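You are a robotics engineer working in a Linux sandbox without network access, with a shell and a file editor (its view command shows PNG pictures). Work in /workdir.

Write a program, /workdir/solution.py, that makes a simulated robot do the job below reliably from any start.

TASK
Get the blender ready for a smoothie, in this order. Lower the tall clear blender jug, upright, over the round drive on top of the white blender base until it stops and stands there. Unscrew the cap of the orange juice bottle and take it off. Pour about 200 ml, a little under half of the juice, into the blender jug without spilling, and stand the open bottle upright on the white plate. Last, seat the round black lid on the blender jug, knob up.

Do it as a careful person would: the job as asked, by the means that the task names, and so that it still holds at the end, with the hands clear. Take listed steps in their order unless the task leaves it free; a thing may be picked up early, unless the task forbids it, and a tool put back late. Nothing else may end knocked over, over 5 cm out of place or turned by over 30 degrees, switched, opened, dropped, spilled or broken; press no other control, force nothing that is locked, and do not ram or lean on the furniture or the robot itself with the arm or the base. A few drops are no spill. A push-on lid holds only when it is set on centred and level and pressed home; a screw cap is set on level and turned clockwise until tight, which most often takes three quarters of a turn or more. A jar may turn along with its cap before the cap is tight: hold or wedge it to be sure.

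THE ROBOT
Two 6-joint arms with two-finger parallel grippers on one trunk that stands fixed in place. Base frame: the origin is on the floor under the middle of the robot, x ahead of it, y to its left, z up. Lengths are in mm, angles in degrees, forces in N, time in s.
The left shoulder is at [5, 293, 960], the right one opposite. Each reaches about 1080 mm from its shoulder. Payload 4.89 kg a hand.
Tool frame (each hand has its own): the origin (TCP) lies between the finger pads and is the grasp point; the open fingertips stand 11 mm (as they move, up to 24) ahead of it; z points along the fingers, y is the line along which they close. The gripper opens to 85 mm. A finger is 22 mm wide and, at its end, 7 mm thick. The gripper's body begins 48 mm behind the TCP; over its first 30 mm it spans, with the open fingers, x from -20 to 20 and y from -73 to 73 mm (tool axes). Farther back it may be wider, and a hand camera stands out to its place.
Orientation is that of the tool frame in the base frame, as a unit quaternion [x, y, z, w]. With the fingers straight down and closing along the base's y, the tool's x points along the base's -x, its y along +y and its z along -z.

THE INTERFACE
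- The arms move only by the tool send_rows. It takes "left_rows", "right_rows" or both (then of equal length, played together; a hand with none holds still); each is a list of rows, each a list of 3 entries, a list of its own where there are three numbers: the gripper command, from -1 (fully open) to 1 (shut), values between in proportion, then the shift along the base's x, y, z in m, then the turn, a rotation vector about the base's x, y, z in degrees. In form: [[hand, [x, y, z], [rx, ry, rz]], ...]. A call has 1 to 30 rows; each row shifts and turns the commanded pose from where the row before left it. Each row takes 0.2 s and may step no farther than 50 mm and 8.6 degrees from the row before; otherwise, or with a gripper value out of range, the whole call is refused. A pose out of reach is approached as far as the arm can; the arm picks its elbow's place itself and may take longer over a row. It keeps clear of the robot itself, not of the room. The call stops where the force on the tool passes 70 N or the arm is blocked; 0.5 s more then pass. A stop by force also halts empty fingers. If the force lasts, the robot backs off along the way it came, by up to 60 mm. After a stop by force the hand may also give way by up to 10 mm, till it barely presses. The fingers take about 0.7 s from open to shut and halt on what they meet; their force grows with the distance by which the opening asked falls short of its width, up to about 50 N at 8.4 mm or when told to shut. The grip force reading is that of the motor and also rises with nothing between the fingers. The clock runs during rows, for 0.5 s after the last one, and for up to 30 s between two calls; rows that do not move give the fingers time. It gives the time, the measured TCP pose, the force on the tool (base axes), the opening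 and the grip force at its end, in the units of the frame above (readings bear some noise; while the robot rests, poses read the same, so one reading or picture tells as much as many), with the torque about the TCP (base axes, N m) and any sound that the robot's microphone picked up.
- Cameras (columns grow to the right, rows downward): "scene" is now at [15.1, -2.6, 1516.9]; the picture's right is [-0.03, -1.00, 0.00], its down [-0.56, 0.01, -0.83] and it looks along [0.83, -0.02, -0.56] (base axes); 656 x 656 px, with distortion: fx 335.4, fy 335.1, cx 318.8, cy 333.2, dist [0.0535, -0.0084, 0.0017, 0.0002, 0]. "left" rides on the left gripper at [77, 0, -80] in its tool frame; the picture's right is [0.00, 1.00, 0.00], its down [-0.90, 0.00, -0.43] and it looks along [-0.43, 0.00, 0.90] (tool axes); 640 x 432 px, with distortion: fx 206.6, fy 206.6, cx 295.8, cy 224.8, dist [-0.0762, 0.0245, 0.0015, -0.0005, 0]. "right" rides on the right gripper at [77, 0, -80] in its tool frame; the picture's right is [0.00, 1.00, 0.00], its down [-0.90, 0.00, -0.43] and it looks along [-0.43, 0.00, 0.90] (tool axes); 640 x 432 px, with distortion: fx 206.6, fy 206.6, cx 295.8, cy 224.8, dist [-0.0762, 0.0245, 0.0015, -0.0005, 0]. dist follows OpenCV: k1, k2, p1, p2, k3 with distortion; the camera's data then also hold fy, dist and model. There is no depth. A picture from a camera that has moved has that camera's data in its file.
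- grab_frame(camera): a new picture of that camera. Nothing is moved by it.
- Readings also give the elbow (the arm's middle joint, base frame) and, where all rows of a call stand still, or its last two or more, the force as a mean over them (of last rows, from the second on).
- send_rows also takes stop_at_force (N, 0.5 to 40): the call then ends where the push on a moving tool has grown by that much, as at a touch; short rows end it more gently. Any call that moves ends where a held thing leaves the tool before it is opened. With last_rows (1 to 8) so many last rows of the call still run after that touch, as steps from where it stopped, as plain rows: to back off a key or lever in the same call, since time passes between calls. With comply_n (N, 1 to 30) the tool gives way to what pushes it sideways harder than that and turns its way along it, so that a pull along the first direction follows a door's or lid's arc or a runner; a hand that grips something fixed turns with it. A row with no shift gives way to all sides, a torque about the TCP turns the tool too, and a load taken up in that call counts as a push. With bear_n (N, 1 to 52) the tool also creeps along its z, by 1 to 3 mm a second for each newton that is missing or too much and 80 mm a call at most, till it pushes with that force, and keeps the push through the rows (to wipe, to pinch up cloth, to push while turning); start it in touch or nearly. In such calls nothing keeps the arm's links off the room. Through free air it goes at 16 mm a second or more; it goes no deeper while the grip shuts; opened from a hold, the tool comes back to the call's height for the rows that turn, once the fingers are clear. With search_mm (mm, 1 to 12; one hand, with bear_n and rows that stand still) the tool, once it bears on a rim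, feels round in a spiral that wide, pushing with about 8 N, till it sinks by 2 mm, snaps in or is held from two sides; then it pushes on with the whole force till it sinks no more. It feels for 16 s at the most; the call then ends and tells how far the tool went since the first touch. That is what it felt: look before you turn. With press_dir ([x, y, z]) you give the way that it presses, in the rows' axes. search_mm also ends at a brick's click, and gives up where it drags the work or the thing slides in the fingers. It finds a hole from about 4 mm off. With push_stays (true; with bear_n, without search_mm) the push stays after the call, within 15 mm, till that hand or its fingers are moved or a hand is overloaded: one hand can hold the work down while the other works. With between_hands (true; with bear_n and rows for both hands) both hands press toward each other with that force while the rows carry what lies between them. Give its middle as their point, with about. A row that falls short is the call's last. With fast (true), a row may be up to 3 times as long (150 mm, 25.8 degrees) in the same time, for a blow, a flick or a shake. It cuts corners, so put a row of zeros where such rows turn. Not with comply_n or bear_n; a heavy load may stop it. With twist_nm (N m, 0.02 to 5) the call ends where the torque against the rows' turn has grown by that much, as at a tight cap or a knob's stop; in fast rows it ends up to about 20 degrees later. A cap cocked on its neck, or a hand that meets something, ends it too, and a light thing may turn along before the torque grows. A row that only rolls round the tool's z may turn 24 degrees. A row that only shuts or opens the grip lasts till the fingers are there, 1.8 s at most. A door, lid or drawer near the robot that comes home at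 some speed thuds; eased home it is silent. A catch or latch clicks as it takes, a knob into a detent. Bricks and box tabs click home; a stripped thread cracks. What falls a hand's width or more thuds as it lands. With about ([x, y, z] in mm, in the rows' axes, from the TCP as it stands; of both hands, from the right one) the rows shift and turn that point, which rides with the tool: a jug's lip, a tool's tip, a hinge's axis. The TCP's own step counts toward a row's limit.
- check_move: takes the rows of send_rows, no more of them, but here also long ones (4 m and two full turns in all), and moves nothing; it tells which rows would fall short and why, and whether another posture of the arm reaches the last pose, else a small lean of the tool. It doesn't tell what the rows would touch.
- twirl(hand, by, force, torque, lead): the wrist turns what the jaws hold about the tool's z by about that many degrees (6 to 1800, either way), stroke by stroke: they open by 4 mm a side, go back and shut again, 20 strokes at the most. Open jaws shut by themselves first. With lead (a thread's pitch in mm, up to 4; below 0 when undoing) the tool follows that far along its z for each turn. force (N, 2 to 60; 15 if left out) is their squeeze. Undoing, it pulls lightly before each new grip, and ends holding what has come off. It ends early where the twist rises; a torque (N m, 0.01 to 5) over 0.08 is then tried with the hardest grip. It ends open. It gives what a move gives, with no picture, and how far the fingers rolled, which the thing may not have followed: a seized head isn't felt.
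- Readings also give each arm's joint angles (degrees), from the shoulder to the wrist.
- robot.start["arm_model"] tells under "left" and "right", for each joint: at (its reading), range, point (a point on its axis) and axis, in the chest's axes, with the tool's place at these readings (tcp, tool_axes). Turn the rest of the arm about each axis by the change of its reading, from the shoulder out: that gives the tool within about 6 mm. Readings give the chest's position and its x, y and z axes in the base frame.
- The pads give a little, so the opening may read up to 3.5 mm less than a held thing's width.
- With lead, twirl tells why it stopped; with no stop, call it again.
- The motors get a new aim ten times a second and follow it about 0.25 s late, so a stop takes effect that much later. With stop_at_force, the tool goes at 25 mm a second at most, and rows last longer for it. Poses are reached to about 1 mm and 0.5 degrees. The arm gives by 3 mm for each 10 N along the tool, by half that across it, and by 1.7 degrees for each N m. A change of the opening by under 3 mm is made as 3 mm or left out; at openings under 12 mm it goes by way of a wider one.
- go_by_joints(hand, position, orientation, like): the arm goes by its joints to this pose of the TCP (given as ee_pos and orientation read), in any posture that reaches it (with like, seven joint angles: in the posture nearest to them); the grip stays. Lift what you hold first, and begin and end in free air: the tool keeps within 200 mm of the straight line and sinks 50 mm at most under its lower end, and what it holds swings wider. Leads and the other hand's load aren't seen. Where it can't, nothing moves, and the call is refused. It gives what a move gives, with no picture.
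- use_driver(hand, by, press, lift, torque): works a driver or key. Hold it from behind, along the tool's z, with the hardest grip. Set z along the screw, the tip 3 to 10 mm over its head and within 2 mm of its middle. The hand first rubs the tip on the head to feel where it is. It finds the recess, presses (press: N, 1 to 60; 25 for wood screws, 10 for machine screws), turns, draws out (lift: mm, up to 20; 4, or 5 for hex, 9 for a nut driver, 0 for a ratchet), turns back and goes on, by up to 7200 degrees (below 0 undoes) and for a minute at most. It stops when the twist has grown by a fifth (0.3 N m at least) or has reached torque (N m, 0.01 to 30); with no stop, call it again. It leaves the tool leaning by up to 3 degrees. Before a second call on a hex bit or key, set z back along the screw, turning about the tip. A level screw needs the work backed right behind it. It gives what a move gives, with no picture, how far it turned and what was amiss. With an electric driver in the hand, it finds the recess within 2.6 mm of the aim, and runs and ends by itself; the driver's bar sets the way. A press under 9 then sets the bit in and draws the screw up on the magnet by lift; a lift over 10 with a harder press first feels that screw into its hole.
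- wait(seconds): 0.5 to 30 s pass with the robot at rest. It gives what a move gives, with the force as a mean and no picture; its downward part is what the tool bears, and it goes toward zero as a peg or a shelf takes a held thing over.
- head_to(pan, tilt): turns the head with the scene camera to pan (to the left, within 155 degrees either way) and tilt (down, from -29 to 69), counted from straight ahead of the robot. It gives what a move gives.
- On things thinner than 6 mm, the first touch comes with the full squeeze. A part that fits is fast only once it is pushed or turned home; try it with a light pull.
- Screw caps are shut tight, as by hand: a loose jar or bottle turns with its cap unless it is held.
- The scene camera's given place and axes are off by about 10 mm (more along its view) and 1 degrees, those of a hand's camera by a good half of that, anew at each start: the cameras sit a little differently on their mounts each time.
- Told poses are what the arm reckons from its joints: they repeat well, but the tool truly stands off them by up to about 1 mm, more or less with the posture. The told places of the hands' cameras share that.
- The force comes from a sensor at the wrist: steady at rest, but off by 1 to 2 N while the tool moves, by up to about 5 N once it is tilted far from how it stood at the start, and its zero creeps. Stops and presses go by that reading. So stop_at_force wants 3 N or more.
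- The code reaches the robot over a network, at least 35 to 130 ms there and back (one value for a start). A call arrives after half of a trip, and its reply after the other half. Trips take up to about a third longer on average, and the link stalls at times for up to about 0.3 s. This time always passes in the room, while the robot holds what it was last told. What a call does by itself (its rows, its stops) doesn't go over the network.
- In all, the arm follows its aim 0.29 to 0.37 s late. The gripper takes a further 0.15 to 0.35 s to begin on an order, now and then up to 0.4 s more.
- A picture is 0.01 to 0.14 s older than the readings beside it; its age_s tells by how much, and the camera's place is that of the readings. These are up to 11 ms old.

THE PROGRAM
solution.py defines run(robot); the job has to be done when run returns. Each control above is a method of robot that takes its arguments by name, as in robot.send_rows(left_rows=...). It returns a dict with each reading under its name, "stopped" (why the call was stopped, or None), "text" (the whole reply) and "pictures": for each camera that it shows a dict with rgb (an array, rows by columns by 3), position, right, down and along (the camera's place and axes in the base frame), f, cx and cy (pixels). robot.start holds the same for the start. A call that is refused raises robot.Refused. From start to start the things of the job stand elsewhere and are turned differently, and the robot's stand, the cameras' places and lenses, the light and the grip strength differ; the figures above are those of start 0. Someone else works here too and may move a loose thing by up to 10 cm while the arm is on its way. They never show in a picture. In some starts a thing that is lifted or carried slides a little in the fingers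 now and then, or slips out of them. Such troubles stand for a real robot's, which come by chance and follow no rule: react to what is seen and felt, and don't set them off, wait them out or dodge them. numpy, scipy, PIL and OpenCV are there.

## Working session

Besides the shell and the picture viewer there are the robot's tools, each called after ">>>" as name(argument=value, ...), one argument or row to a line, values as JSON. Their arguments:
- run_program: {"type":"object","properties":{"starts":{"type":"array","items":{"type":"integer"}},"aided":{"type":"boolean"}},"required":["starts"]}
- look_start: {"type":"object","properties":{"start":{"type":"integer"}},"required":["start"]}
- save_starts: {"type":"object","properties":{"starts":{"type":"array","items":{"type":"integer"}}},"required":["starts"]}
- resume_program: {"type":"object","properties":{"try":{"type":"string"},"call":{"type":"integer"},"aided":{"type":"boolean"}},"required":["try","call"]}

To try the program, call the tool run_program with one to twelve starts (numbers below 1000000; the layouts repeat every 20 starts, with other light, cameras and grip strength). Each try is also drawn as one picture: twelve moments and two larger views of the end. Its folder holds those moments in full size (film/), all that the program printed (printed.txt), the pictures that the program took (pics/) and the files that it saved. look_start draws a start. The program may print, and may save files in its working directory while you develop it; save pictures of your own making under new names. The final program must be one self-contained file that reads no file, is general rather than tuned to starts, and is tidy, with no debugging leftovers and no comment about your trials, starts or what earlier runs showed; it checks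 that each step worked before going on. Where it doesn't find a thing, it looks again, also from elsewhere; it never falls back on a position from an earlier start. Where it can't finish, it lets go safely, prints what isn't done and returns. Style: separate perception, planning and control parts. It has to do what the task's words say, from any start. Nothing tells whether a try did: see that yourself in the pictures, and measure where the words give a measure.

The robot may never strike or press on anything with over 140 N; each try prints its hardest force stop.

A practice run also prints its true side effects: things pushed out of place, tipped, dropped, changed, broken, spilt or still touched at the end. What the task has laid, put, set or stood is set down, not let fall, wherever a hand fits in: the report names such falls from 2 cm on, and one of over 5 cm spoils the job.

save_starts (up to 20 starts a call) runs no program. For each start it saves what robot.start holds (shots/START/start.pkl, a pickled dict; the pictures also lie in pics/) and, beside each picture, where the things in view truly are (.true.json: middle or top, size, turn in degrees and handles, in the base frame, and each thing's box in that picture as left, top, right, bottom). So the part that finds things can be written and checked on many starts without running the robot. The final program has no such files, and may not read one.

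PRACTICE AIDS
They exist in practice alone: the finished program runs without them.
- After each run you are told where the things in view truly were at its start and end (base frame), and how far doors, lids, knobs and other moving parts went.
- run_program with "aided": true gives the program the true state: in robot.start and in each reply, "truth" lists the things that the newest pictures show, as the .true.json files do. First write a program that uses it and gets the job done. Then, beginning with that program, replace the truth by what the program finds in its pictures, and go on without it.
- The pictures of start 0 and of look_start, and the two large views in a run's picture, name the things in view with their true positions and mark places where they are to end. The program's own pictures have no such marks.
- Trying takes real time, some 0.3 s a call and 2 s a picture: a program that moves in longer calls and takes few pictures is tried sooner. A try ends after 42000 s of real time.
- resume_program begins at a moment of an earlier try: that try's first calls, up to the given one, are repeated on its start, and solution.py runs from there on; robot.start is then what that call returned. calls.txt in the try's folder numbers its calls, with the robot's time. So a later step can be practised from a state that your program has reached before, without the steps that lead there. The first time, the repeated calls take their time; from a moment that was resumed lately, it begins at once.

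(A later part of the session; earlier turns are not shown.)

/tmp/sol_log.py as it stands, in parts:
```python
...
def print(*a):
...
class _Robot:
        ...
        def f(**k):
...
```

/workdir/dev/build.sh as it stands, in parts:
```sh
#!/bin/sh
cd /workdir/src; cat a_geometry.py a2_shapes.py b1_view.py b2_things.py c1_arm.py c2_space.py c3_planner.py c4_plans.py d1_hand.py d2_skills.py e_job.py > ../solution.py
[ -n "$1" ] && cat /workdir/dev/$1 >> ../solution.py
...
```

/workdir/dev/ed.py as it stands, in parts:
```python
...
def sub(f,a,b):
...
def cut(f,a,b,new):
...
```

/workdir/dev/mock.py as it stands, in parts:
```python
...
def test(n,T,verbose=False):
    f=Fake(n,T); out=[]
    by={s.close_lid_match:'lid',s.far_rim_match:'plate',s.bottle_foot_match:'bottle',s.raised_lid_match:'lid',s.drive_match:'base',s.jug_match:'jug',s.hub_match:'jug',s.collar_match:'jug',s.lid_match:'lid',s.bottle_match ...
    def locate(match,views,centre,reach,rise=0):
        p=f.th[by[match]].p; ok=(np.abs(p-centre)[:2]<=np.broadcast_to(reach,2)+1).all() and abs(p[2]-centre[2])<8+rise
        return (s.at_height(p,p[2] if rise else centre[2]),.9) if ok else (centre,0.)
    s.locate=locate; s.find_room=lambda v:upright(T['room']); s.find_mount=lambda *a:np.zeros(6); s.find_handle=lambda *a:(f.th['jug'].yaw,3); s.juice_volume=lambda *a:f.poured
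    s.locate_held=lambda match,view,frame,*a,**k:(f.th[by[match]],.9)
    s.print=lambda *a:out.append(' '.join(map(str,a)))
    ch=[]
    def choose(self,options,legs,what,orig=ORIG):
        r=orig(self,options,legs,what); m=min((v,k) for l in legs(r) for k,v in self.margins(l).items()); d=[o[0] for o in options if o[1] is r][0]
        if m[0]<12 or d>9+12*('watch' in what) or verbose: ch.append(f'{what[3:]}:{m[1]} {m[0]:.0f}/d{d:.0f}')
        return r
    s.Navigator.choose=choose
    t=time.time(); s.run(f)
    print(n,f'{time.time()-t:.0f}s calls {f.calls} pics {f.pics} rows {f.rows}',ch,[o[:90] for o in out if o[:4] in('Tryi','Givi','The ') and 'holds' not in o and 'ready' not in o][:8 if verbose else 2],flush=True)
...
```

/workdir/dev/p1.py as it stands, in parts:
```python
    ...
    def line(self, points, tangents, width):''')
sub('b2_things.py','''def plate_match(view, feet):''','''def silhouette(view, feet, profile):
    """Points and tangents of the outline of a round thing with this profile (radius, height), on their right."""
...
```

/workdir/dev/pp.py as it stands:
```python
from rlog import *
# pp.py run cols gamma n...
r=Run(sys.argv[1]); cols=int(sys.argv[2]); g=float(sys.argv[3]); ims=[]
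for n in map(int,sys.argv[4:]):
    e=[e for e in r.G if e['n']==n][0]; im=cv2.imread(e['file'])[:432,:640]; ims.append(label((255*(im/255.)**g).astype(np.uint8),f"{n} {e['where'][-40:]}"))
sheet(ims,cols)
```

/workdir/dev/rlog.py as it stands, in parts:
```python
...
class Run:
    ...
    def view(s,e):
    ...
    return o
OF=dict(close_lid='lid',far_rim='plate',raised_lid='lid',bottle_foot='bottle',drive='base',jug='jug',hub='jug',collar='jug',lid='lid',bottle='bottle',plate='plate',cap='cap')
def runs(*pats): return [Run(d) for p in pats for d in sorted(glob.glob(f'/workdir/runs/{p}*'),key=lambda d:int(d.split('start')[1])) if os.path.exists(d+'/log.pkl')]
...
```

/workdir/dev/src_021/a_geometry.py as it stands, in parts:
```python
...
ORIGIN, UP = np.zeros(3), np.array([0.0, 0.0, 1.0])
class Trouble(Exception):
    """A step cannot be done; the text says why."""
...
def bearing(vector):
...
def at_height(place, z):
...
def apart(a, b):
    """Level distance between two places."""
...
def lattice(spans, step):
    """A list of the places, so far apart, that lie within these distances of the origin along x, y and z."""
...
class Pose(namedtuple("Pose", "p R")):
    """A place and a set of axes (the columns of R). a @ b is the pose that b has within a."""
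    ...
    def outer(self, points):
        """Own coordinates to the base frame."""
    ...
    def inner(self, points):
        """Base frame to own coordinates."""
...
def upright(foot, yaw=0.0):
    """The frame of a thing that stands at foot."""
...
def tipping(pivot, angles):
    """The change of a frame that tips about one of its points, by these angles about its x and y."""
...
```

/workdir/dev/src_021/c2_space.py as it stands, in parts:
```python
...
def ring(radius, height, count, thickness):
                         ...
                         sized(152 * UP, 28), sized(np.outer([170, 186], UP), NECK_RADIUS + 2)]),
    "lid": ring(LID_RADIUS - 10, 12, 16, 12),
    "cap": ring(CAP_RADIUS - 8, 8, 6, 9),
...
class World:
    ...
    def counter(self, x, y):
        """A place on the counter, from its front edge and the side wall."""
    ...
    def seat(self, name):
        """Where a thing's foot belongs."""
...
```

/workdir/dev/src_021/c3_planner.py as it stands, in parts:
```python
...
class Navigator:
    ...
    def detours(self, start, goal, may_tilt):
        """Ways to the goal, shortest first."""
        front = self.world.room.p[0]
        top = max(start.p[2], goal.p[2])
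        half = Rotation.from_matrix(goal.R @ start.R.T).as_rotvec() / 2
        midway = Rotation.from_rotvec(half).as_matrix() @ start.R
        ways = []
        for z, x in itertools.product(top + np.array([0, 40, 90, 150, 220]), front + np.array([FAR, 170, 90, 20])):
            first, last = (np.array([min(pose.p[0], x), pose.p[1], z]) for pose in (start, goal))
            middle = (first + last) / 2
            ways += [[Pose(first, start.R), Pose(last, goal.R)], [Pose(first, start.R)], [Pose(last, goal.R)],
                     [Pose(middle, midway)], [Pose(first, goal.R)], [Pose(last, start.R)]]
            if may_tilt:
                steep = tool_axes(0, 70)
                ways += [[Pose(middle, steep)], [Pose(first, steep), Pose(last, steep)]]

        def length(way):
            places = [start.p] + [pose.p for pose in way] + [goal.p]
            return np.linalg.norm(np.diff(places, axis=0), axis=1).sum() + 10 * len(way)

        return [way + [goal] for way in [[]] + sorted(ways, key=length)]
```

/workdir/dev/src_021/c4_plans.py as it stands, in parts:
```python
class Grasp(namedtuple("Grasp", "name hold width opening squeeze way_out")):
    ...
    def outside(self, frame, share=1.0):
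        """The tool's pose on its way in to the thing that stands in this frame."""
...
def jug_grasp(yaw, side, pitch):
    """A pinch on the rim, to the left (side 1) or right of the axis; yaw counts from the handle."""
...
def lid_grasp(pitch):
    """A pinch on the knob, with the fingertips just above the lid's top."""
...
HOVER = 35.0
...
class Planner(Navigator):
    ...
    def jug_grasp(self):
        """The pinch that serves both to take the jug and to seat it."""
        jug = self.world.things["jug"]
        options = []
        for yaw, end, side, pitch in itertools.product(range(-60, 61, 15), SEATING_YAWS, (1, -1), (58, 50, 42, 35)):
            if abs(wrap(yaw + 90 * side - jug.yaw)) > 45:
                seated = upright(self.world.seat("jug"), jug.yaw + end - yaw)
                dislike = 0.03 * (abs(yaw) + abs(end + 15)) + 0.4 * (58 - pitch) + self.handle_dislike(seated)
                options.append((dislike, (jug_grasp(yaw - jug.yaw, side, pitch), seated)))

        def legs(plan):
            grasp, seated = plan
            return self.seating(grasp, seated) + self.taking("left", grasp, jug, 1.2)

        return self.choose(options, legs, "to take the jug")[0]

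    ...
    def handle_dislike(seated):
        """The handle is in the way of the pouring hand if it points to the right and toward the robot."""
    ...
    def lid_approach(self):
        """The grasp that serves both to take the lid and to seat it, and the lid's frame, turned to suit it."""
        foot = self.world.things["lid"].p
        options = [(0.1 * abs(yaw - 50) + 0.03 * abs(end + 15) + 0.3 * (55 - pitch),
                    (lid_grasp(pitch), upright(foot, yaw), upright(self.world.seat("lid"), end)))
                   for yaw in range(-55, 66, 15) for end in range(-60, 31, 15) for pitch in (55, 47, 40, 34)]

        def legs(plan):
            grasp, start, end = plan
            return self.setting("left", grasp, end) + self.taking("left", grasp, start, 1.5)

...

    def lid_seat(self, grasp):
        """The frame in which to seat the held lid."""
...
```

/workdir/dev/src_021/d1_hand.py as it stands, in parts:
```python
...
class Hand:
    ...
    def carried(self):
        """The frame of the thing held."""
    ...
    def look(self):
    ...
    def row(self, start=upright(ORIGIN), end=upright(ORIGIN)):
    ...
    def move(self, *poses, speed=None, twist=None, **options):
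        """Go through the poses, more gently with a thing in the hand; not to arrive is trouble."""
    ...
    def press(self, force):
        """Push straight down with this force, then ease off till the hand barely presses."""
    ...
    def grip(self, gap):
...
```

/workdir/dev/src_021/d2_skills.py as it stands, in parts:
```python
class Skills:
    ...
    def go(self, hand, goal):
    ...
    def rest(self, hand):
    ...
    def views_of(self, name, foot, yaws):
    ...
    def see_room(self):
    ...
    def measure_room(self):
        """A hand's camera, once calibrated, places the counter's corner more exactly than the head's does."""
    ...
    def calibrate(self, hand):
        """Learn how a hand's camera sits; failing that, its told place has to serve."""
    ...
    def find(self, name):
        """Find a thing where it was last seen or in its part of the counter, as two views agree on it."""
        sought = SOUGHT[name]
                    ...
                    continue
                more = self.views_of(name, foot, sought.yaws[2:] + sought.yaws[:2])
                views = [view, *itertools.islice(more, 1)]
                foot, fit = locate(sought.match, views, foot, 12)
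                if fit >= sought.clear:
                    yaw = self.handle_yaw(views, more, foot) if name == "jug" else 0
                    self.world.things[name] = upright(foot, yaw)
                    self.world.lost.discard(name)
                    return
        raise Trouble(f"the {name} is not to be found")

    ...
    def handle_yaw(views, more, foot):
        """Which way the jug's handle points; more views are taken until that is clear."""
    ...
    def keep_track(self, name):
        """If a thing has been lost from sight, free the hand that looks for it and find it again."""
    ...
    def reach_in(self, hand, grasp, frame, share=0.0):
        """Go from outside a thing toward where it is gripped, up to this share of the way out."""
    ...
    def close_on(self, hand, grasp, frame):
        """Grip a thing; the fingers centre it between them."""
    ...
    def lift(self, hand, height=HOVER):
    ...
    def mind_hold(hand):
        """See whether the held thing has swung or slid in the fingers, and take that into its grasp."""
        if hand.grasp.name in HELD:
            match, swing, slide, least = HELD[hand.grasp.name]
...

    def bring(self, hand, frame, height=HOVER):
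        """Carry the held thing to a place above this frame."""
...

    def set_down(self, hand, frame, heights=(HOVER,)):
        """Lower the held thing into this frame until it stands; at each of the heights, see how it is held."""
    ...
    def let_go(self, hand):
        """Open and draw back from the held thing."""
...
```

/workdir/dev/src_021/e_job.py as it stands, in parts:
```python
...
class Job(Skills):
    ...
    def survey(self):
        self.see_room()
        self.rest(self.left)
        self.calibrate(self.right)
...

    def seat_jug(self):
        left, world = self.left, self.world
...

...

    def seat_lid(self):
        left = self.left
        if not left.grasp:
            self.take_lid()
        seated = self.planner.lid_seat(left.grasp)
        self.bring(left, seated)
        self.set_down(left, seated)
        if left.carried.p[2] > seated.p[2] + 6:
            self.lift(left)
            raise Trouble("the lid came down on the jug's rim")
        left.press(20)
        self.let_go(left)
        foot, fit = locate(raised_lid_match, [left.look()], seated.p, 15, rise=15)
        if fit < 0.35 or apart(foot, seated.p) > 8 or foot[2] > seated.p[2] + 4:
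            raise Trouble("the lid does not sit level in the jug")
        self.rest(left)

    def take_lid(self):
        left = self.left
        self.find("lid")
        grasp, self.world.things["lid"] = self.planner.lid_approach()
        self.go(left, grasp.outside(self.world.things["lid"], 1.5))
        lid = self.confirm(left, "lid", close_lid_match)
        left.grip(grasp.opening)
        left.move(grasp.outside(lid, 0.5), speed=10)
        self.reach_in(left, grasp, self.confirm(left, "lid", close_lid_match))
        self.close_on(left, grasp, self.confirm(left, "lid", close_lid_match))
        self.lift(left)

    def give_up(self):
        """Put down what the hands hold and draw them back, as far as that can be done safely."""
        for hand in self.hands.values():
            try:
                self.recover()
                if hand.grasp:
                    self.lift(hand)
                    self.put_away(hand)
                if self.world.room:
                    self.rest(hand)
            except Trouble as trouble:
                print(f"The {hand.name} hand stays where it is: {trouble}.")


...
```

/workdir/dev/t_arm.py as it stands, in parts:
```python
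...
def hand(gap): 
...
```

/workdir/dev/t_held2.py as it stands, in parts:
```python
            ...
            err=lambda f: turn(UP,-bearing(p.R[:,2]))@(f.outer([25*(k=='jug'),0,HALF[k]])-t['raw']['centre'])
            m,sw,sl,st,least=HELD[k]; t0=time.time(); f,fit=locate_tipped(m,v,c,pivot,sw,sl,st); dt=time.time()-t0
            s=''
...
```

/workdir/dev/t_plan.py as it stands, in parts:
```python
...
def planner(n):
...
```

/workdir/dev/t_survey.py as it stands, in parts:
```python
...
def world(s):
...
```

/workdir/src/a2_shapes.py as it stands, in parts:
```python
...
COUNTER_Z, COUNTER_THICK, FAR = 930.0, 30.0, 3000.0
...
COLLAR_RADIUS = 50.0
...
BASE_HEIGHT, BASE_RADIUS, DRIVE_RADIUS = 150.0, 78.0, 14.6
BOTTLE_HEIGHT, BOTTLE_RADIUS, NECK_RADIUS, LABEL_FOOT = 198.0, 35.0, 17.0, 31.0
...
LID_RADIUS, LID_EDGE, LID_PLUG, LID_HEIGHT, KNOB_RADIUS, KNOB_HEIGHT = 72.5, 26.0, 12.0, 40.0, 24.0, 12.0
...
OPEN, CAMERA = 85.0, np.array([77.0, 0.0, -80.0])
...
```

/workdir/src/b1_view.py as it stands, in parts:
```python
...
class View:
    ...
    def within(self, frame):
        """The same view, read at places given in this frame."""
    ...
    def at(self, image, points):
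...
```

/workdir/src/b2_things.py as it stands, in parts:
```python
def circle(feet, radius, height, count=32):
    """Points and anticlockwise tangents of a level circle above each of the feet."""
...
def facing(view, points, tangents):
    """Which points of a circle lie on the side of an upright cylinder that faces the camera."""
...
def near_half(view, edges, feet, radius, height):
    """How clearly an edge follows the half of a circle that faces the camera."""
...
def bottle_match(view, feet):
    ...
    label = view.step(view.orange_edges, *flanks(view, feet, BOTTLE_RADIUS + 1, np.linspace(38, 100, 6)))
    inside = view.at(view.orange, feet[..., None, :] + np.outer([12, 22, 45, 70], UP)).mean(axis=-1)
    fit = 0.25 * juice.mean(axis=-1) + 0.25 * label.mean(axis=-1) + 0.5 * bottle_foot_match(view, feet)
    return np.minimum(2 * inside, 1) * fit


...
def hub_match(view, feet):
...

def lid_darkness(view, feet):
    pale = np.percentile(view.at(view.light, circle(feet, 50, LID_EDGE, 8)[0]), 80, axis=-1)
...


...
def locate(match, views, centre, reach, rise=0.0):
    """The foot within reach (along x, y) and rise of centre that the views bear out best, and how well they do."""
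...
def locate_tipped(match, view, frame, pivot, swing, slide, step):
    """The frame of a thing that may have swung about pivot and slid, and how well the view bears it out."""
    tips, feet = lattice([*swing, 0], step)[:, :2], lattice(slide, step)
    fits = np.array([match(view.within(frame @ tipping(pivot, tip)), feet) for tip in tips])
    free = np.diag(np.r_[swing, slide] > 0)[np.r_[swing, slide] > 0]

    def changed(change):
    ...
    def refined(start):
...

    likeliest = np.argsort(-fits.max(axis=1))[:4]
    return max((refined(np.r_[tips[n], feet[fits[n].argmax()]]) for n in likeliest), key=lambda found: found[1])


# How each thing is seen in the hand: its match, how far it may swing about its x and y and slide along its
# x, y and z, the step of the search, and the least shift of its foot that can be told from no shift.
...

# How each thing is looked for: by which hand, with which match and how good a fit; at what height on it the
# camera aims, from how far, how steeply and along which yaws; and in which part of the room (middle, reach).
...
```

View /workdir/view/m.png

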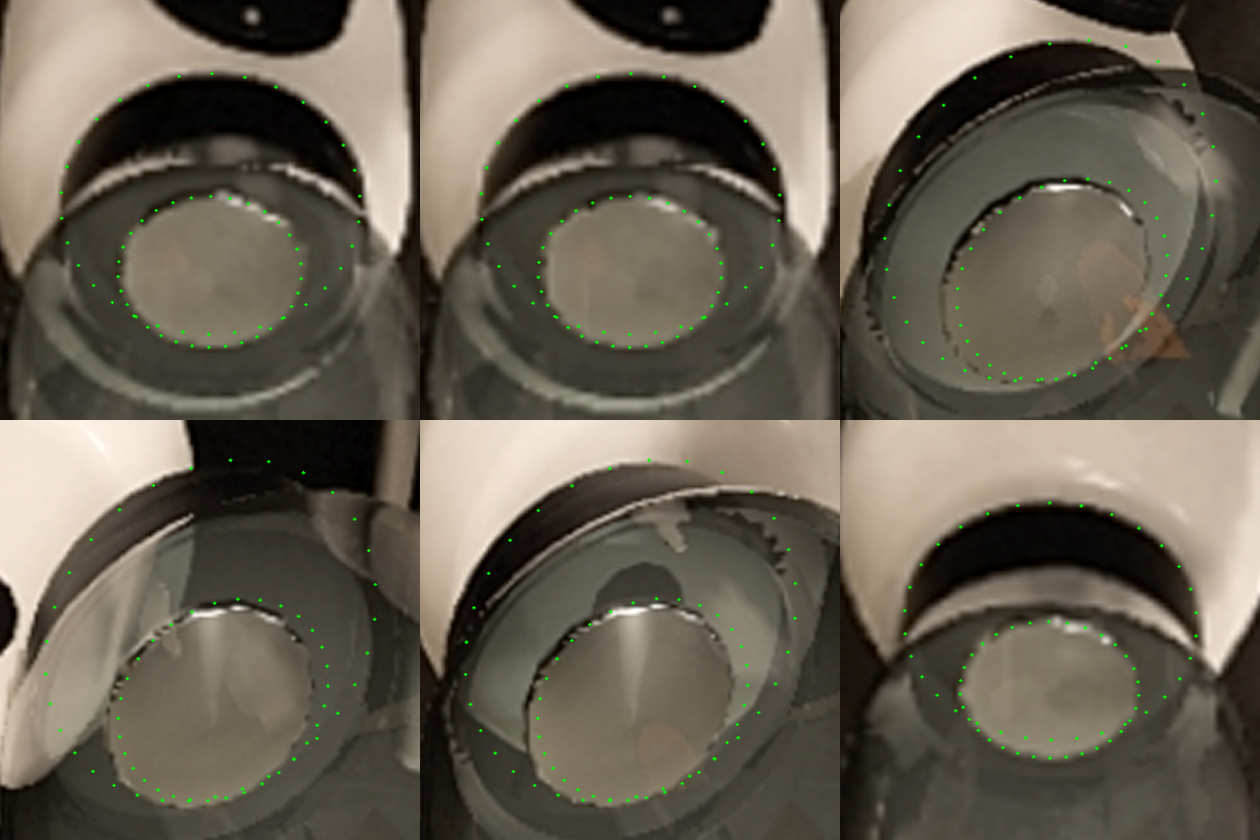

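```bash
cd /workdir/dev; cat > t_b5.py <<'E'
from rlog import *
r=Run('021_start13')
for e in r.L:
    if 'n' in e and e['kind']!='locate' and 60<=e['n']<=92:
        R=e['read']
        if e['kind']=='grab_frame': print(e['n'],'   truth',{k:(t['foot'],t['yaw'],t['tilt']) for k,t in e['now'].items() if k in('jug','base')},'believed',{k:v[0] for k,v in e['things'].items() if k in('jug','base')})
        elif e['kind']=='send_rows':
            P=Pose(np.array(R['left_ee_pos']),Rotation.from_quat(R['left_orientation']).as_matrix())
            print(e['n'],e['where'][-30:],P.p,'yaw',round(bearing(P.R[:,2])),'pitch',round(np.degrees(np.arcsin(-P.R[2,2]))),R['left_force'],R['left_finger_gap'],R.get('heard') or '')
E
python3 t_b5.py; python3 pp.py 021_start13 3 0.7 68 76 79 82 91 94
```

```text
60    truth {'jug': (array([580. ,  70. , 930.3]), 90.0, 0), 'base': (array([766.,   9., 930.]), -101.0, 0)} believed {'base': array([767.23,   8.97, 930.  ])}
61 seat_jug/take_jug/go/move [ 613.4  143.4 1191. ] yaw -60 pitch 58 [-1.2, -1.4, -0.4] 85.3 
63    truth {'jug': (array([580. ,  70. , 930.3]), 90.0, 0), 'base': (array([766.,   9., 930.]), -101.0, 0)} believed {'base': array([767.23,   8.97, 930.  ]), 'jug': array([580.01,  70.17, 930.  ])}
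64 seat_jug/take_jug/grip [ 613.4  143.3 1191.2] yaw -60 pitch 58 [-1.1, -1.5, -0.1] 50.5 
65 seat_jug/take_jug/move [ 623.5  129.6 1168.3] yaw -60 pitch 58 [-1.0, -1.1, -0.8] 50.5 
66 g/take_jug/reach_in/creep/move [ 638.8  104.  1118.8] yaw -60 pitch 58 [-1.8, -1.6, -0.9] 50.5 
68    truth {'jug': (array([580. ,  70. , 930.3]), 90.0, 0), 'base': (array([766.,   9., 930.]), -101.0, 0)} believed {'base': array([767.23,   8.97, 930.  ]), 'jug': array([581.06,  70.59, 930.  ])}
69 eat_jug/take_jug/close_on/grip [ 638.5  103.8 1118.9] yaw -60 pitch 58 [-2.8, -2.2, -0.2] 6.4 
70 t_jug/take_jug/lift/shift/move [ 639.2  104.  1154.2] yaw -60 pitch 58 [-1.5, -0.9, -8.4] 5.5 
72    truth {'jug': (array([588. ,  72. , 961.3]), 90.0, 4), 'base': (array([766.,   9., 930.]), -101.0, 0)} believed {'base': array([767.23,   8.97, 930.  ])}
73 seat_jug/go/move [ 638.4  104.5 1303. ] yaw -60 pitch 58 [-1.6, -0.9, -7.9] 5.5 
74 seat_jug/go/move [ 764.7   -4.7 1304.4] yaw -15 pitch 59 [-1.4, -0.6, -7.5] 6.1 
76    truth {'jug': (array([ 754.43,  -69.73, 1115.3 ]), 141.0, 0), 'base': (array([766.,   9., 930.]), -101.0, 0)} believed {'base': array([767.23,   8.97, 930.  ])}
77 seat_jug/set_down/move [ 776.8   74.2 1303.7] yaw -15 pitch 59 [-1.3, -1.1, -9.0] 6.1 
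79    truth {'jug': (array([ 766.43,    9.27, 1114.3 ]), 141.0, 0), 'base': (array([766.,   9., 930.]), -101.0, 0)} believed {'base': array([766.96,   9.23, 930.  ])}
80 seat_jug/set_down/move [ 778.2   74.8 1286.5] yaw -15 pitch 59 [-0.9, -1.2, -8.0] 6.1 
82    truth {'jug': (array([ 768.43,   10.27, 1097.3 ]), 141.0, 0), 'base': (array([766.,   9., 930.]), -101.0, 0)} believed {'base': array([766.96,   9.23, 930.  ])}
83 seat_jug/set_down/move [ 777.8   74.5 1286.8] yaw -30 pitch 64 [-1.4, -0.1, -8.5] 5.5 
84 seat_jug/set_down/touch_down [ 777.4   75.2 1266. ] yaw -30 pitch 64 [-0.4, -0.9, -6.2] 5.5 
85 seat_jug/set_down/touch_down [ 777.6   75.  1266. ] yaw -30 pitch 64 [-0.7, -1.1, -6.1] 5.5 
86 seat_jug/let_go/draw_back/grip [ 777.5   73.9 1266.4] yaw -30 pitch 63 [-0.9, -0.4, -0.9] 49.9 
87 seat_jug/let_go/draw_back/move [ 740.1   81.4 1326.9] yaw -30 pitch 64 [-0.9, -1.5, -1.0] 49.9 
88 seat_jug/views/go/grip [ 740.    81.4 1326.9] yaw -31 pitch 64 [-1.2, -1.6, -0.8] 85.3 
89 seat_jug/views/go/move [ 608.3    9.1 1372. ] yaw 1 pitch 53 [-1.2, -0.2, -1.9] 85.3 
91    truth {'jug': (array([ 734.31,   13.09, 1080.3 ]), 107.0, 0), 'base': (array([766.,   9., 930.]), -101.0, 0)} believed {'base': array([766.96,   9.23, 930.  ]), 'jug': array([ 766.69,    9.59, 1080.  ])}
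92 ug/take_jug/find/views/go/move [ 608.6    9.2 1372. ] yaw 0 pitch 53 [-0.9, -0.3, -1.8] 85.3 
```

View /workdir/view/m.png

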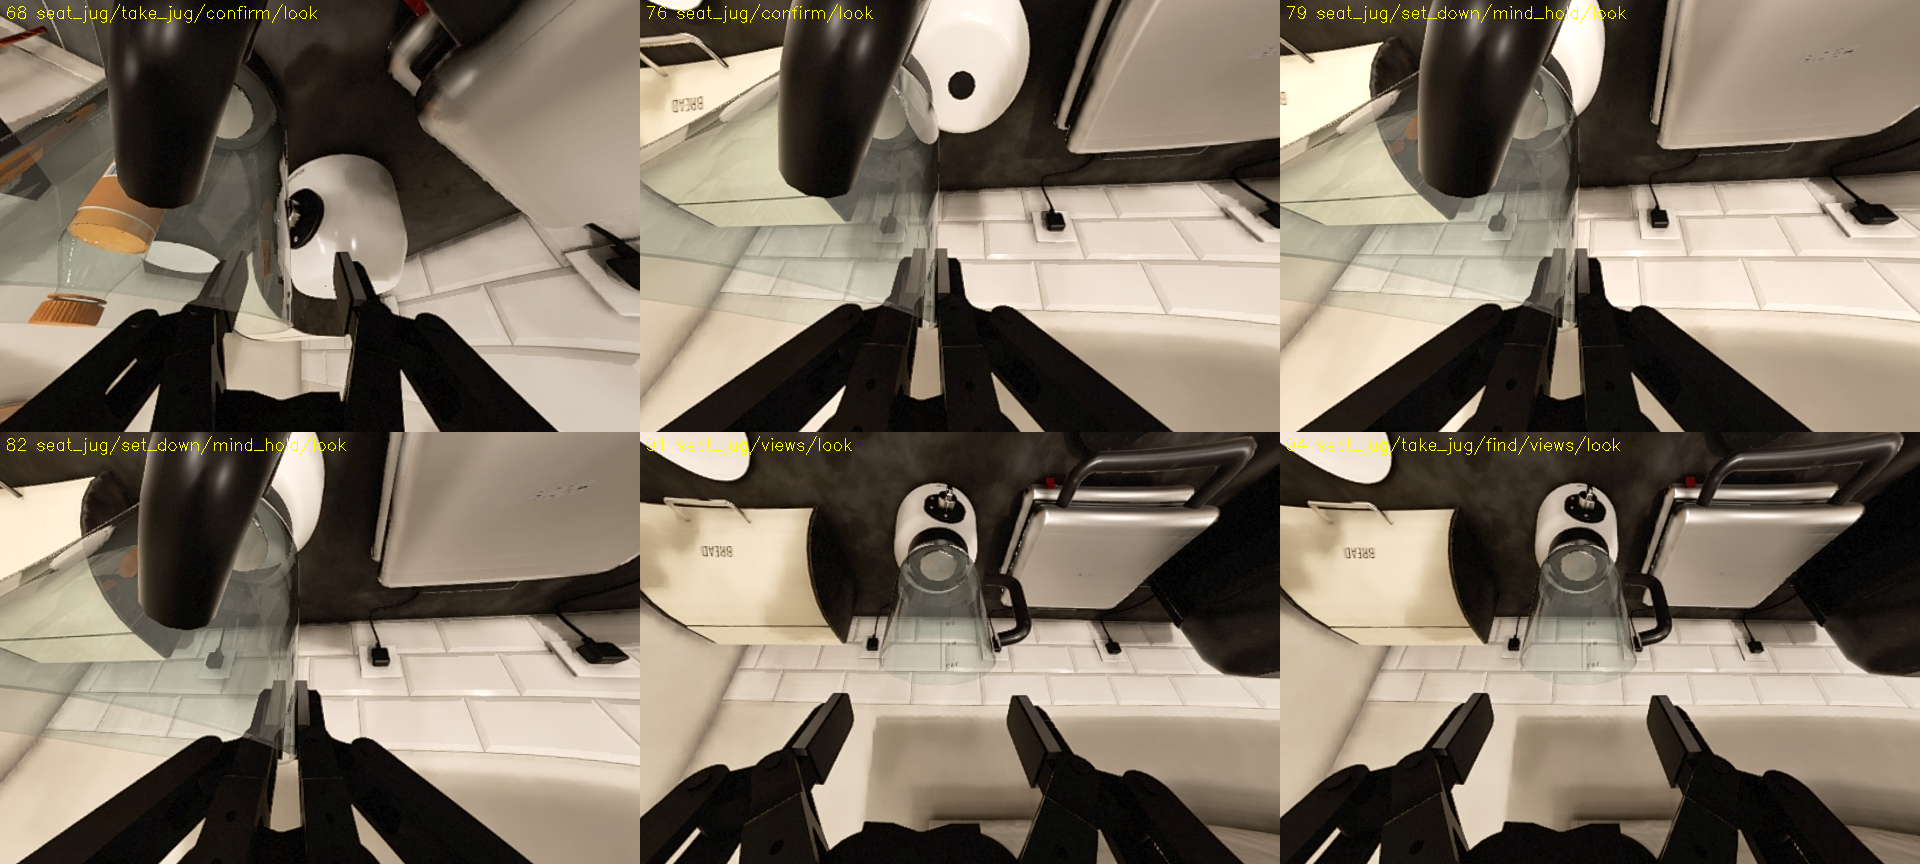

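```bash
cd /workdir/dev; cat > p2.py <<'E'
from ed import *
sub('b2_things.py','''    likeliest = np.argsort(-fits.max(axis=1))[:4]
    return max((refined(np.r_[tips[n], feet[fits[n].argmax()]]) for n in likeliest), key=lambda found: found[1])
''','''    near = refined(np.zeros(5))
    likeliest = np.argsort(-fits.max(axis=1))[:6]
    far = max((refined(np.r_[tips[n], feet[fits[n].argmax()]]) for n in likeliest), key=lambda found: found[1])
    return far if far[1] > near[1] + 0.08 else near
''')
sub('b2_things.py','''    """The frame of a thing that may have swung about pivot and slid, and how well the view bears it out."""
''','''    """The frame of a thing that may have swung about pivot and slid, and how well the view bears it out.

    A frame far from the given one is believed only if it fits clearly better.
    """
''')
cut('b2_things.py','# How each thing is seen in the hand','# How each thing is looked for','''# How each thing is seen in the hand: with which match and how good a fit; how far it may swing about its x and y
# and slide along its x, y and z; the step of the search; and the least shift of its foot that can be told.
Held = namedtuple("Held", "match clear swing slide step least")
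HELD = {
    "jug": Held(hub_match, 0.3, (9, 9), (0, 0, 0), 0.75, 0),
    "bottle": Held(bottle_foot_match, 0.35, (0, 12), (0, 0, 30), 1.0, 10),
    "lid": Held(raised_lid_match, 0.6, (2, 32), (10, 2, 8), 2.0, 0),
}

''')
sub('b2_things.py','''    inside = view.at(view.orange, feet[..., None, :] + np.outer([12, 22, 45, 70], UP)).mean(axis=-1)
''','''    band = circle(feet, BOTTLE_RADIUS - 3, LABEL_FOOT / 2, 12)
    inside = np.average(view.at(view.orange, band[0]), axis=-1, weights=facing(view, *band) + 1e-6)
''')
sub('c2_space.py','"lid": ring(LID_RADIUS - 10, 12, 16, 12),','"lid": ring(LID_RADIUS - 10, 13, 24, 13),')
sub('c3_planner.py','''        for z, x in itertools.product(top + np.array([0, 40, 90, 150, 220]), front + np.array([FAR, 170, 90, 20])):
''','''        for z, x in itertools.product(top + np.array([0, 40, 90, 150, 220]), front + np.array([FAR, 170, 90, 45, 20])):
''')
sub('c3_planner.py','''                     [Pose(middle, midway)], [Pose(first, goal.R)], [Pose(last, start.R)]]
''','''                     [Pose(middle, midway)], [Pose(first, goal.R)], [Pose(last, start.R)],
                     [Pose(at_height(first, start.p[2]), start.R), Pose(first, start.R)]]
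''')
sub('c4_plans.py','''                seated = upright(self.world.seat("jug"), jug.yaw + end - yaw)
                dislike = 0.03 * (abs(yaw) + abs(end + 15)) + 0.4 * (58 - pitch) + self.handle_dislike(seated)
                options.append((dislike, (jug_grasp(yaw - jug.yaw, side, pitch), seated)))
''','''                grasp = jug_grasp(yaw - jug.yaw, side, pitch)
                seated = upright(self.world.seat("jug"), jug.yaw + end - yaw)
                handle_blocks_view = abs(bearing(grasp.hold.outer(CAMERA))) < 25
                dislike = 0.03 * (abs(yaw) + abs(end + 15)) + 0.4 * (58 - pitch) + 15 * handle_blocks_view
                options.append((dislike + self.handle_dislike(seated), (grasp, seated)))
''')
sub('c4_plans.py','''        foot = self.world.things["lid"].p
        options = [(0.1 * abs(yaw - 50) + 0.03 * abs(end + 15) + 0.3 * (55 - pitch),
                    (lid_grasp(pitch), upright(foot, yaw), upright(self.world.seat("lid"), end)))
''','''        lid = self.world.things["lid"]
        options = [(0.1 * abs(yaw - 50) + 0.03 * abs(end + 15) + 0.3 * (55 - pitch),
                    (lid_grasp(pitch), lid @ upright(ORIGIN, yaw - lid.yaw), upright(self.world.seat("lid"), end)))
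''')
sub('d2_skills.py','''                more = self.views_of(name, foot, sought.yaws[2:] + sought.yaws[:2])
                views = [view, *itertools.islice(more, 1)]
                foot, fit = locate(sought.match, views, foot, 12)
                if fit >= sought.clear:
                    yaw = self.handle_yaw(views, more, foot) if name == "jug" else 0
                    self.world.things[name] = upright(foot, yaw)
                    self.world.lost.discard(name)
                    return
''','''                more = self.views_of(name, foot, sought.yaws[2:] + sought.yaws[:2])
                for second in itertools.islice(more, 3):
                    agreed, fit = locate(sought.match, [view, second], foot, 12)
                    if fit >= sought.clear:
                        yaw = self.handle_yaw([view, second], more, agreed) if name == "jug" else 0
                        self.world.things[name] = upright(agreed, yaw)
                        self.world.lost.discard(name)
                        return
''')
cut('d2_skills.py','''        if hand.grasp.name in HELD:''','''    def bring(''','''        held = HELD.get(hand.grasp.name)
        if held:
            frame, fit = locate_tipped(held.match, hand.look(), hand.carried, hand.grasp.hold.p,
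                                       held.swing, held.slide, held.step)
            if fit > held.clear and np.linalg.norm(frame.p - hand.carried.p) > held.least:
                hand.grasp = hand.grasp._replace(hold=frame.inverse @ hand.pose)

''')
cut('e_job.py','''        self.see_room()
''','''    def seat_jug(''','''        if not self.world.room:
            self.see_room()
        self.rest(self.left)
        self.calibrate(self.right)
        self.measure_room()
        self.find("plate")
        self.find("bottle")
        self.rest(self.right)
        self.calibrate(self.left)
        self.find("lid")
        self.find("base")
        self.rest(self.left)

''')
cut('e_job.py','''    def seat_lid(self):''','''    def give_up(''','''    def seat_lid(self):
        left = self.left
        self.keep_track("jug")
        if not left.grasp:
            self.take_lid()
        seated = self.planner.lid_seat(left.grasp)
        self.bring(left, seated)
        self.mind_hold(left)
        self.set_down(left, seated, (HOVER / 2 + LID_PLUG,))
        if left.carried.p[2] < seated.p[2] + 6:
            left.press(20)
            self.mind_hold(left)
        if not self.sits(left.carried, seated):
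            self.lift(left)
            self.world.lost.add("jug")
            raise Trouble("the lid came down on the jug's rim")
        self.let_go(left)
        if not self.sits(self.confirm_raised_lid(), seated):
            raise Trouble("the lid does not sit level in the jug")
        self.rest(left)

    @staticmethod
    def sits(lid, seated):
        return lid.lean < 4.5 and lid.p[2] < seated.p[2] + 3.5 and apart(lid.p, seated.p) < 10

    def confirm_raised_lid(self):
        """The frame of the lid on the jug, where it may lie askew; if it is not there, it has to be on the counter."""
        lid, held = self.world.things["lid"], HELD["lid"]
        frame, fit = locate_tipped(held.match, self.left.look(), lid, LID_EDGE * UP, (16, 16), (24, 24, 8), 4.0)
        if fit < held.clear:
            self.world.things["lid"] = upright(at_height(lid.p, COUNTER_Z))
            raise Trouble("the lid is not to be seen on the jug")
        self.world.things["lid"] = frame
        return frame

    def take_lid(self):
        left = self.left
        raised = self.world.things["lid"].p[2] > COUNTER_Z + BASE_HEIGHT

        def confirm():
            return self.confirm_raised_lid() if raised else self.confirm(left, "lid", close_lid_match)

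        if not raised:
            self.find("lid")
        grasp, self.world.things["lid"] = self.planner.lid_approach()
        self.go(left, grasp.outside(self.world.things["lid"], 1.5))
        lid = confirm()
        left.grip(grasp.opening)
        left.move(grasp.outside(lid, 0.5), speed=10)
        self.reach_in(left, grasp, confirm())
        self.close_on(left, grasp, confirm())
        self.lift(left)

''')
E
python3 p2.py; sed -i 's/m,sw,sl,st,least=HELD\[k\]/m,cl,sw,sl,st,least=HELD[k]/' t_held2.py; python3 t_held2.py lid; python3 t_held2.py jug bottle | cut -c1-150 | grep -E "start13|start8|start36"
```

```text
017_start12 211 lid tilt 9 was [ 0.52  0.18 -0.51] new [-0.83 -0.5   0.68] 9.6 0.79 2.0s 
021_start4 212 lid tilt 21 was [ 3.25 -0.42 -0.07] new [-1.37 -0.5   1.4 ] 19.9 0.76 2.2s 
021_start4 221 lid tilt 14 was [0.28 0.13 0.6 ] new [-0.03 -0.28  1.59] 13.0 0.82 2.5s 
021_start4 229 lid tilt 13 was [10.35 -3.15  1.12] new [ 0.47 -0.03  1.93] 11.4 0.80 2.3s 
021_start4 237 lid tilt 13 was [17.71 -0.87 -0.52] new [0.55 0.4  1.28] 12.5 0.80 2.2s 
021_start4 245 lid tilt 13 was [17.42 -1.74  0.03] new [ 0.29 -0.01  2.67] 11.4 0.76 2.2s 
021_start4 253 lid tilt 13 was [17.15 -1.39  0.01] new [0.23 0.44 1.4 ] 12.4 0.77 2.5s 
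021_start4 263 lid tilt 13 was [17.8  -1.8  -0.33] new [ 0.87 -0.57  0.06] 13.3 0.76 1.9s 
021_start5 204 lid tilt 11 was [2.42 0.19 0.51] new [-1.11  0.14  1.39] 11.1 0.78 2.0s 
021_start7 212 lid tilt 11 was [-3.43 -0.03  2.34] new [-0.42  0.21  0.03] 11.3 0.91 2.2s 
021_start8 203 lid tilt 28 was [ 7.35 -0.83 -1.71] new [-1.16  0.46  0.29] 28.0 0.93 2.2s 
021_start8 212 lid tilt 14 was [ 9.64 -0.    5.97] new [-1.78 -0.4   0.89] 14.3 0.87 2.3s 
021_start8 220 lid tilt 7 was [ 9.5   0.39 -1.97] new [-2.1  -0.26 -1.26] 8.7 0.85 2.1s 
021_start13 254 lid tilt 7 was [ 0.43  0.34 -0.32] new [-1.6   0.32  0.84] 7.0 0.76 2.1s 
021_start14 202 lid tilt 26 was [ 4.8  -0.25 -1.61] new [-0.43  0.59 -0.08] 25.6 0.88 2.3s 
021_start14 210 lid tilt 24 was [13.81  2.01  4.96] new [-0.72  0.49  0.88] 24.1 0.87 2.3s 
021_start14 218 lid tilt 12 was [17.04  1.62 -2.55] new [ 0.03 -0.26  0.3 ] 12.2 0.84 2.4s 
021_start17 203 lid tilt 9 was [-0.27  0.38  0.14] new [-1.05  0.6   0.84] 8.8 0.90 2.2s 
021_start18 206 lid tilt 8 was [ 1.94 -0.53 -0.11] new [-0.77 -0.83  0.67] 7.5 0.83 2.1s 
021_start23 202 lid tilt 3 was [ 0.31  0.15 -0.11] new [-0.6  -0.26  0.11] 3.1 0.80 2.2s 
021_start36 205 lid tilt 2 was [-1.89  0.33  0.16] new [-1.02  0.13  1.75] 1.3 0.88 2.3s 
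021_start8 60 jug tilt 3 was [-2.01  4.69  3.98] new [-1.26  0.4  -0.2 ] 3.5 0.68 0.1s old [-1.2   0.37 -0.22] 3.5 0.67
021_start8 67 jug tilt 1 was [-1.3   0.34 -0.12] new [-1.58  0.45 -0.04] 0.3 0.42 0.1s old [-1.68  0.38 -0.13] 0.3 0.40
021_start8 70 jug tilt 0 was [-0.83 -0.08  0.43] new [-0.76  0.29  0.82] 0.2 0.40 0.1s old [-0.79  0.3   0.82] 0.2 0.40
021_start8 122 bottle tilt 1 was [-3.65  0.4   0.5 ] new [-3.86  0.38  2.65] 1.3 0.63 0.1s old [-3.14  0.26 30.48] 0.8 0.38
021_start8 171 bottle tilt 1 was [-3.44  0.36 29.6 ] new [-3.83  0.21  2.06] 2.4 0.56 0.1s old [-3.59  0.21  2.17] 3.1 0.46
021_start13 72 jug tilt 4 was [-2.59 -4.98  3.6 ] new [-1.06  0.55  0.1 ] 4.1 0.37 0.1s old [-1.17  0.45  0.18] 4.0 0.36
021_start13 79 jug tilt 0 was [-0.2  -0.37  0.26] new [ 8.54 11.24 -7.31] 9.2 0.29 0.1s old [ 8.47 11.28 -7.32] 9.2 0.29
021_start13 82 jug tilt 0 was [-0.89 -0.87  0.36] new [ 8.17 11.28 -7.48] 9.6 0.33 0.1s old [ 8.29 10.99 -7.36] 9.5 0.33
021_start13 112 jug tilt 4 was [-0.14  6.52  4.97] new [-1.89  7.05  5.66] 1.3 0.20 0.1s old [-12.04   8.24   8.49] 8.2 0.27
021_start13 118 jug tilt 4 was [0.11 7.14 5.59] new [0.49 2.05 0.57] 3.4 0.39 0.1s old [0.64 2.07 0.57] 3.4 0.37
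021_start13 121 jug tilt 1 was [1.36 1.9  1.02] new [1.47 1.45 0.55] 0.2 0.36 0.1s old [1.42 1.53 0.64] 0.2 0.36
021_start13 172 bottle tilt 0 was [-1.21  0.06  0.11] new [-1.28  0.06  1.1 ] 0.5 0.67 0.1s old [-1.48  0.06  1.22] 1.6 0.54
021_start13 221 bottle tilt 0 was [-0.82 -0.04  0.31] new [-0.9  -0.03  1.21] 0.7 0.57 0.1s old [-1.09 -0.03  1.42] 1.6 0.49
021_start36 61 jug tilt 4 was [-2.98  8.47  3.54] new [-0.3   1.32 -0.52] 5.0 0.54 0.1s old [-0.37  1.55 -0.39] 4.9 0.50
021_start36 68 jug tilt 0 was [-0.65  1.75  0.95] new [-0.97  1.58  0.73] 0.0 0.43 0.1s old [-1.06  1.75  0.82] 0.2 0.41
021_start36 71 jug tilt 0 was [-0.63  1.63  0.4 ] new [-0.75  1.45  0.24] 0.2 0.44 0.1s old [-1.04  1.62  0.28] 0.2 0.41
021_start36 123 bottle tilt 4 was [ 0.42  0.53 21.02] new [1.51 0.6  0.59] 4.9 0.58 0.1s old [1.78 0.6  0.41] 4.8 0.57
021_start36 172 bottle tilt 2 was [4.57 0.21 1.  ] new [ 5.03  0.21 -2.65] 1.6 0.58 0.1s old [ 4.9   0.21 -2.4 ] 1.3 0.56
```

```bash
cd /workdir/dev; cat > t_held3.py <<'E'
from rlog import *
def m2(view,feet): return hub_match(view,feet)-0.5*near_half(view,view.light_edges,feet,COLLAR_RADIUS,0)
def m3(view,feet): return hub_match(view,feet)-0.5*near_half(view,view.dim_edges,feet,COLLAR_RADIUS,0)
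def m4(view,feet): return hub_match(view,feet)-0.7*near_half(view,view.dim_edges,feet,COLLAR_RADIUS,0)
rows=[]
for r in runs('016','017','020','021'):
    for e in r.G:
        if 'mind_hold' not in e['where'] or 'jug' not in e['held'] or 'jug' not in e['now']: continue
        c,p=e['held']['jug']; t=e['now']['jug']; v=r.view(e); c,p=Pose(*c),Pose(*p); pivot=c.inner(p.p)
        tips=lattice([10,10,0],.5)[:,:2]; F=[c@tipping(pivot,a) for a in tips]
        E=np.array([np.linalg.norm(f.outer([25,0,102.7])-t['raw']['centre']) for f in F]); W=[v.within(f) for f in F]; row=[]
        for m in (hub_match,m2,m3,m4):
            s=np.array([m(w,ORIGIN) for w in W]); row+=[s[E<E.min()+2].max(),s[E>E.min()+4].max(),E[s.argmax()]]
        rows.append(row); 
        if row[0]<.42 or row[0]-row[1]<.15: print(r.name,e['n'],e['where'][-30:],np.array(row))
R=np.array(rows); print(len(R)); 
for i in range(4): print(i,'true',np.percentile(R[:,3*i],[0,10,50]),'false',np.percentile(R[:,3*i+1],[50,90,100]),'margin',np.percentile(R[:,3*i]-R[:,3*i+1],[0,5,10,50]),'err',np.percentile(R[:,3*i+2],[50,90,100]))
E
python3 t_held3.py
```

```text
017_start3 66 at_jug/set_down/mind_hold/look [0.42 0.23 0.74 0.67 0.28 1.26 0.67 0.26 0.74 0.77 0.29 1.26]
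017_start7 88 at_jug/set_down/mind_hold/look [0.26 0.31 4.77 0.49 0.49 4.77 0.47 0.46 4.77 0.55 0.52 5.56]
017_start7 91 at_jug/set_down/mind_hold/look [0.3  0.38 5.78 0.44 0.57 5.73 0.43 0.52 5.73 0.48 0.65 5.73]
017_start12 63 at_jug/set_down/mind_hold/look [0.41 0.22 1.8  0.79 0.3  0.99 0.81 0.29 0.99 0.98 0.32 0.99]
017_start12 66 at_jug/set_down/mind_hold/look [0.4  0.3  1.43 0.69 0.34 1.43 0.77 0.32 1.43 0.92 0.37 1.43]
017_start16 58 at_jug/take_jug/mind_hold/look [0.41 0.21 0.96 0.41 0.21 0.96 0.41 0.21 0.96 0.4  0.22 0.96]
017_start16 65 at_jug/set_down/mind_hold/look [0.37 0.14 1.15 0.38 0.14 1.15 0.38 0.14 1.15 0.39 0.14 1.15]
017_start21 64 at_jug/set_down/mind_hold/look [0.32 0.27 3.47 0.74 0.34 2.76 0.72 0.35 2.76 0.87 0.39 2.76]
017_start21 67 at_jug/set_down/mind_hold/look [0.38 0.32 2.38 0.66 0.37 2.9  0.69 0.38 2.38 0.82 0.4  2.38]
017_start26 70 at_jug/set_down/mind_hold/look [0.43 0.29 0.97 0.71 0.33 0.97 0.77 0.33 0.97 0.9  0.34 0.97]
021_start4 79 at_jug/set_down/mind_hold/look [0.42 0.19 0.95 0.7  0.19 0.95 0.66 0.2  0.95 0.76 0.22 0.95]
021_start4 82 at_jug/set_down/mind_hold/look [0.41 0.22 1.45 0.55 0.23 1.71 0.62 0.25 1.45 0.71 0.27 1.45]
021_start7 71 at_jug/set_down/mind_hold/look [0.42 0.23 0.53 0.67 0.24 0.95 0.74 0.25 0.53 0.87 0.27 0.53]
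021_start8 67 at_jug/set_down/mind_hold/look [0.39 0.28 1.35 0.77 0.38 2.1  0.72 0.35 2.1  0.88 0.41 2.1 ]
021_start8 70 at_jug/set_down/mind_hold/look [0.38 0.33 2.08 0.71 0.41 2.08 0.73 0.38 0.93 0.88 0.44 0.93]
021_start13 72 at_jug/take_jug/mind_hold/look [0.36 0.24 1.28 0.45 0.33 1.28 0.5  0.32 1.28 0.55 0.36 1.28]
021_start13 79 at_jug/set_down/mind_hold/look [ 0.18  0.29 15.89  0.25  0.29 15.    0.29  0.27  0.5   0.33  0.27  0.5 ]
021_start13 82 at_jug/set_down/mind_hold/look [ 0.14  0.32 16.11  0.23  0.33 15.12  0.22  0.31 15.12  0.26  0.31 15.12]
021_start13 112 at_jug/take_jug/mind_hold/look [ 0.26  0.27 17.33  0.47  0.29  1.88  0.53  0.29  1.23  0.68  0.32  1.23]
021_start13 118 at_jug/set_down/mind_hold/look [0.35 0.23 1.86 0.6  0.3  1.41 0.68 0.27 1.86 0.81 0.31 1.86]
021_start13 121 at_jug/set_down/mind_hold/look [0.34 0.29 1.9  0.6  0.33 1.9  0.65 0.3  1.9  0.78 0.36 1.9 ]
021_start14 67 at_jug/set_down/mind_hold/look [0.29 0.26 3.04 0.6  0.37 3.04 0.61 0.36 3.04 0.73 0.42 3.04]
021_start14 70 at_jug/set_down/mind_hold/look [0.3  0.28 2.95 0.59 0.38 2.03 0.62 0.37 1.29 0.74 0.44 1.29]
021_start17 70 at_jug/set_down/mind_hold/look [0.37 0.24 3.57 0.57 0.34 3.51 0.66 0.34 3.51 0.77 0.41 3.51]
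021_start18 68 at_jug/set_down/mind_hold/look [0.36 0.23 3.61 0.75 0.43 3.61 0.76 0.39 3.61 0.92 0.46 3.61]
021_start18 71 at_jug/set_down/mind_hold/look [0.37 0.29 3.59 0.67 0.46 3.59 0.71 0.42 3.59 0.85 0.51 3.59]
021_start23 70 at_jug/set_down/mind_hold/look [0.4  0.24 1.13 0.55 0.26 1.73 0.57 0.26 1.13 0.64 0.28 1.13]
021_start36 68 at_jug/set_down/mind_hold/look [0.36 0.18 2.09 0.38 0.17 1.2  0.38 0.18 2.09 0.41 0.19 1.2 ]
021_start36 71 at_jug/set_down/mind_hold/look [0.4  0.23 1.79 0.42 0.24 1.79 0.42 0.24 1.79 0.45 0.25 0.84]
59
0 true [0.14 0.3  0.43] false [0.26 0.31 0.38] margin [-0.18 -0.05  0.03  0.2 ] err [ 1.56  3.59 17.33]
1 true [0.23 0.44 0.67] false [0.31 0.41 0.57] margin [-0.13 -0.01  0.18  0.35] err [ 1.69  3.53 15.12]
2 true [0.22 0.43 0.69] false [0.31 0.41 0.52] margin [-0.09  0.02  0.19  0.37] err [ 1.43  3.48 15.12]
3 true [0.26 0.47 0.81] false [0.35 0.46 0.65] margin [-0.17  0.05  0.2   0.44] err [ 1.29  3.48 15.12]
```

```bash
cd /workdir/dev; cat > p3.py <<'E'
from ed import *
sub('b2_things.py','''def lid_darkness(''','''def held_jug_match(view, feet):
    return hub_match(view, feet) - 0.6 * near_half(view, view.dim_edges, feet, COLLAR_RADIUS, 0)


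def lid_darkness(''')
sub('b2_things.py','Held(hub_match, 0.3, (9, 9), (0, 0, 0), 0.75, 0)','Held(held_jug_match, 0.35, (9, 9), (0, 0, 0), 0.75, 0)')
sub('../dev/mock.py','by={s.close_lid_match','by={s.held_jug_match:"jug",s.close_lid_match')
sub('../dev/mock.py','s.locate_held=','s.locate_tipped=')
sub('../dev/rlog.py',"OF=dict(","OF=dict(held_jug='jug',")
E
python3 p3.py; cat > t_held4.py <<'E'
from rlog import *
rows=[]
for r in runs('016','017','020','021'):
    for e in r.G:
        if 'mind_hold' not in e['where'] or 'jug' not in e['held'] or 'jug' not in e['now']: continue
        c,p=e['held']['jug']; t=e['now']['jug']; v=r.view(e); c,p=Pose(*c),Pose(*p); pivot=c.inner(p.p); row=[]
        for sl,st in (((0,0,0),.75),((0,0,9),1.)):
            f,fit=locate_tipped(held_jug_match,v,c,pivot,(9,9),sl,st); d=f.outer([25,0,102.7])-t['raw']['centre']; row+=[np.hypot(*d[:2]),d[2],f.lean-t['tilt'],fit]
        rows.append(row)
        if row[0]>2.8 or row[4]>2.8 or row[3]<.45: print(r.name,e['n'],np.array(row))
R=np.abs(rows); print(np.percentile(R,[10,50,90],axis=0))
E
python3 t_held4.py
```

```text
017_start7 81 [ 3.23 -0.33  1.12  1.05  3.31  0.38  1.15  1.06]
017_start7 88 [ 4.14  3.17 -0.47  0.78  3.78  0.62 -0.29  0.87]
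017_start7 91 [ 4.56  3.28 -1.67  0.77  4.32  0.64 -1.45  0.86]
017_start16 58 [ 0.61 -0.05  0.51  0.46  3.06 -4.66  0.36  0.5 ]
017_start16 65 [ 1.28 -0.12 -0.44  0.45  1.33  0.09 -0.49  0.45]
021_start13 79 [0.22 0.09 0.23 0.33 0.41 0.58 0.28 0.33]
021_start13 82 [  1.42   0.34   0.29   0.26  17.94 -19.68  10.67   0.38]
021_start14 60 [ 2.85 -0.28 -0.21  0.82  2.88  1.27 -0.01  0.82]
021_start14 67 [ 2.98  0.53 -0.4   0.78  2.99  0.48 -0.4   0.78]
021_start17 60 [ 2.76 -1.04  0.17  0.86  2.83 -0.77  0.2   0.86]
021_start17 67 [ 2.71 -0.33 -0.89  0.9   3.11  1.62 -0.6   0.93]
021_start17 70 [ 3.46 -0.48 -0.76  0.83  3.89  1.84 -0.68  0.88]
[[0.36 0.06 0.17 0.51 0.51 0.27 0.19 0.51]
 [1.39 0.35 0.44 0.83 1.6  0.86 0.41 0.86]
 [2.77 1.1  0.82 0.96 3.07 3.69 0.79 0.97]]
```

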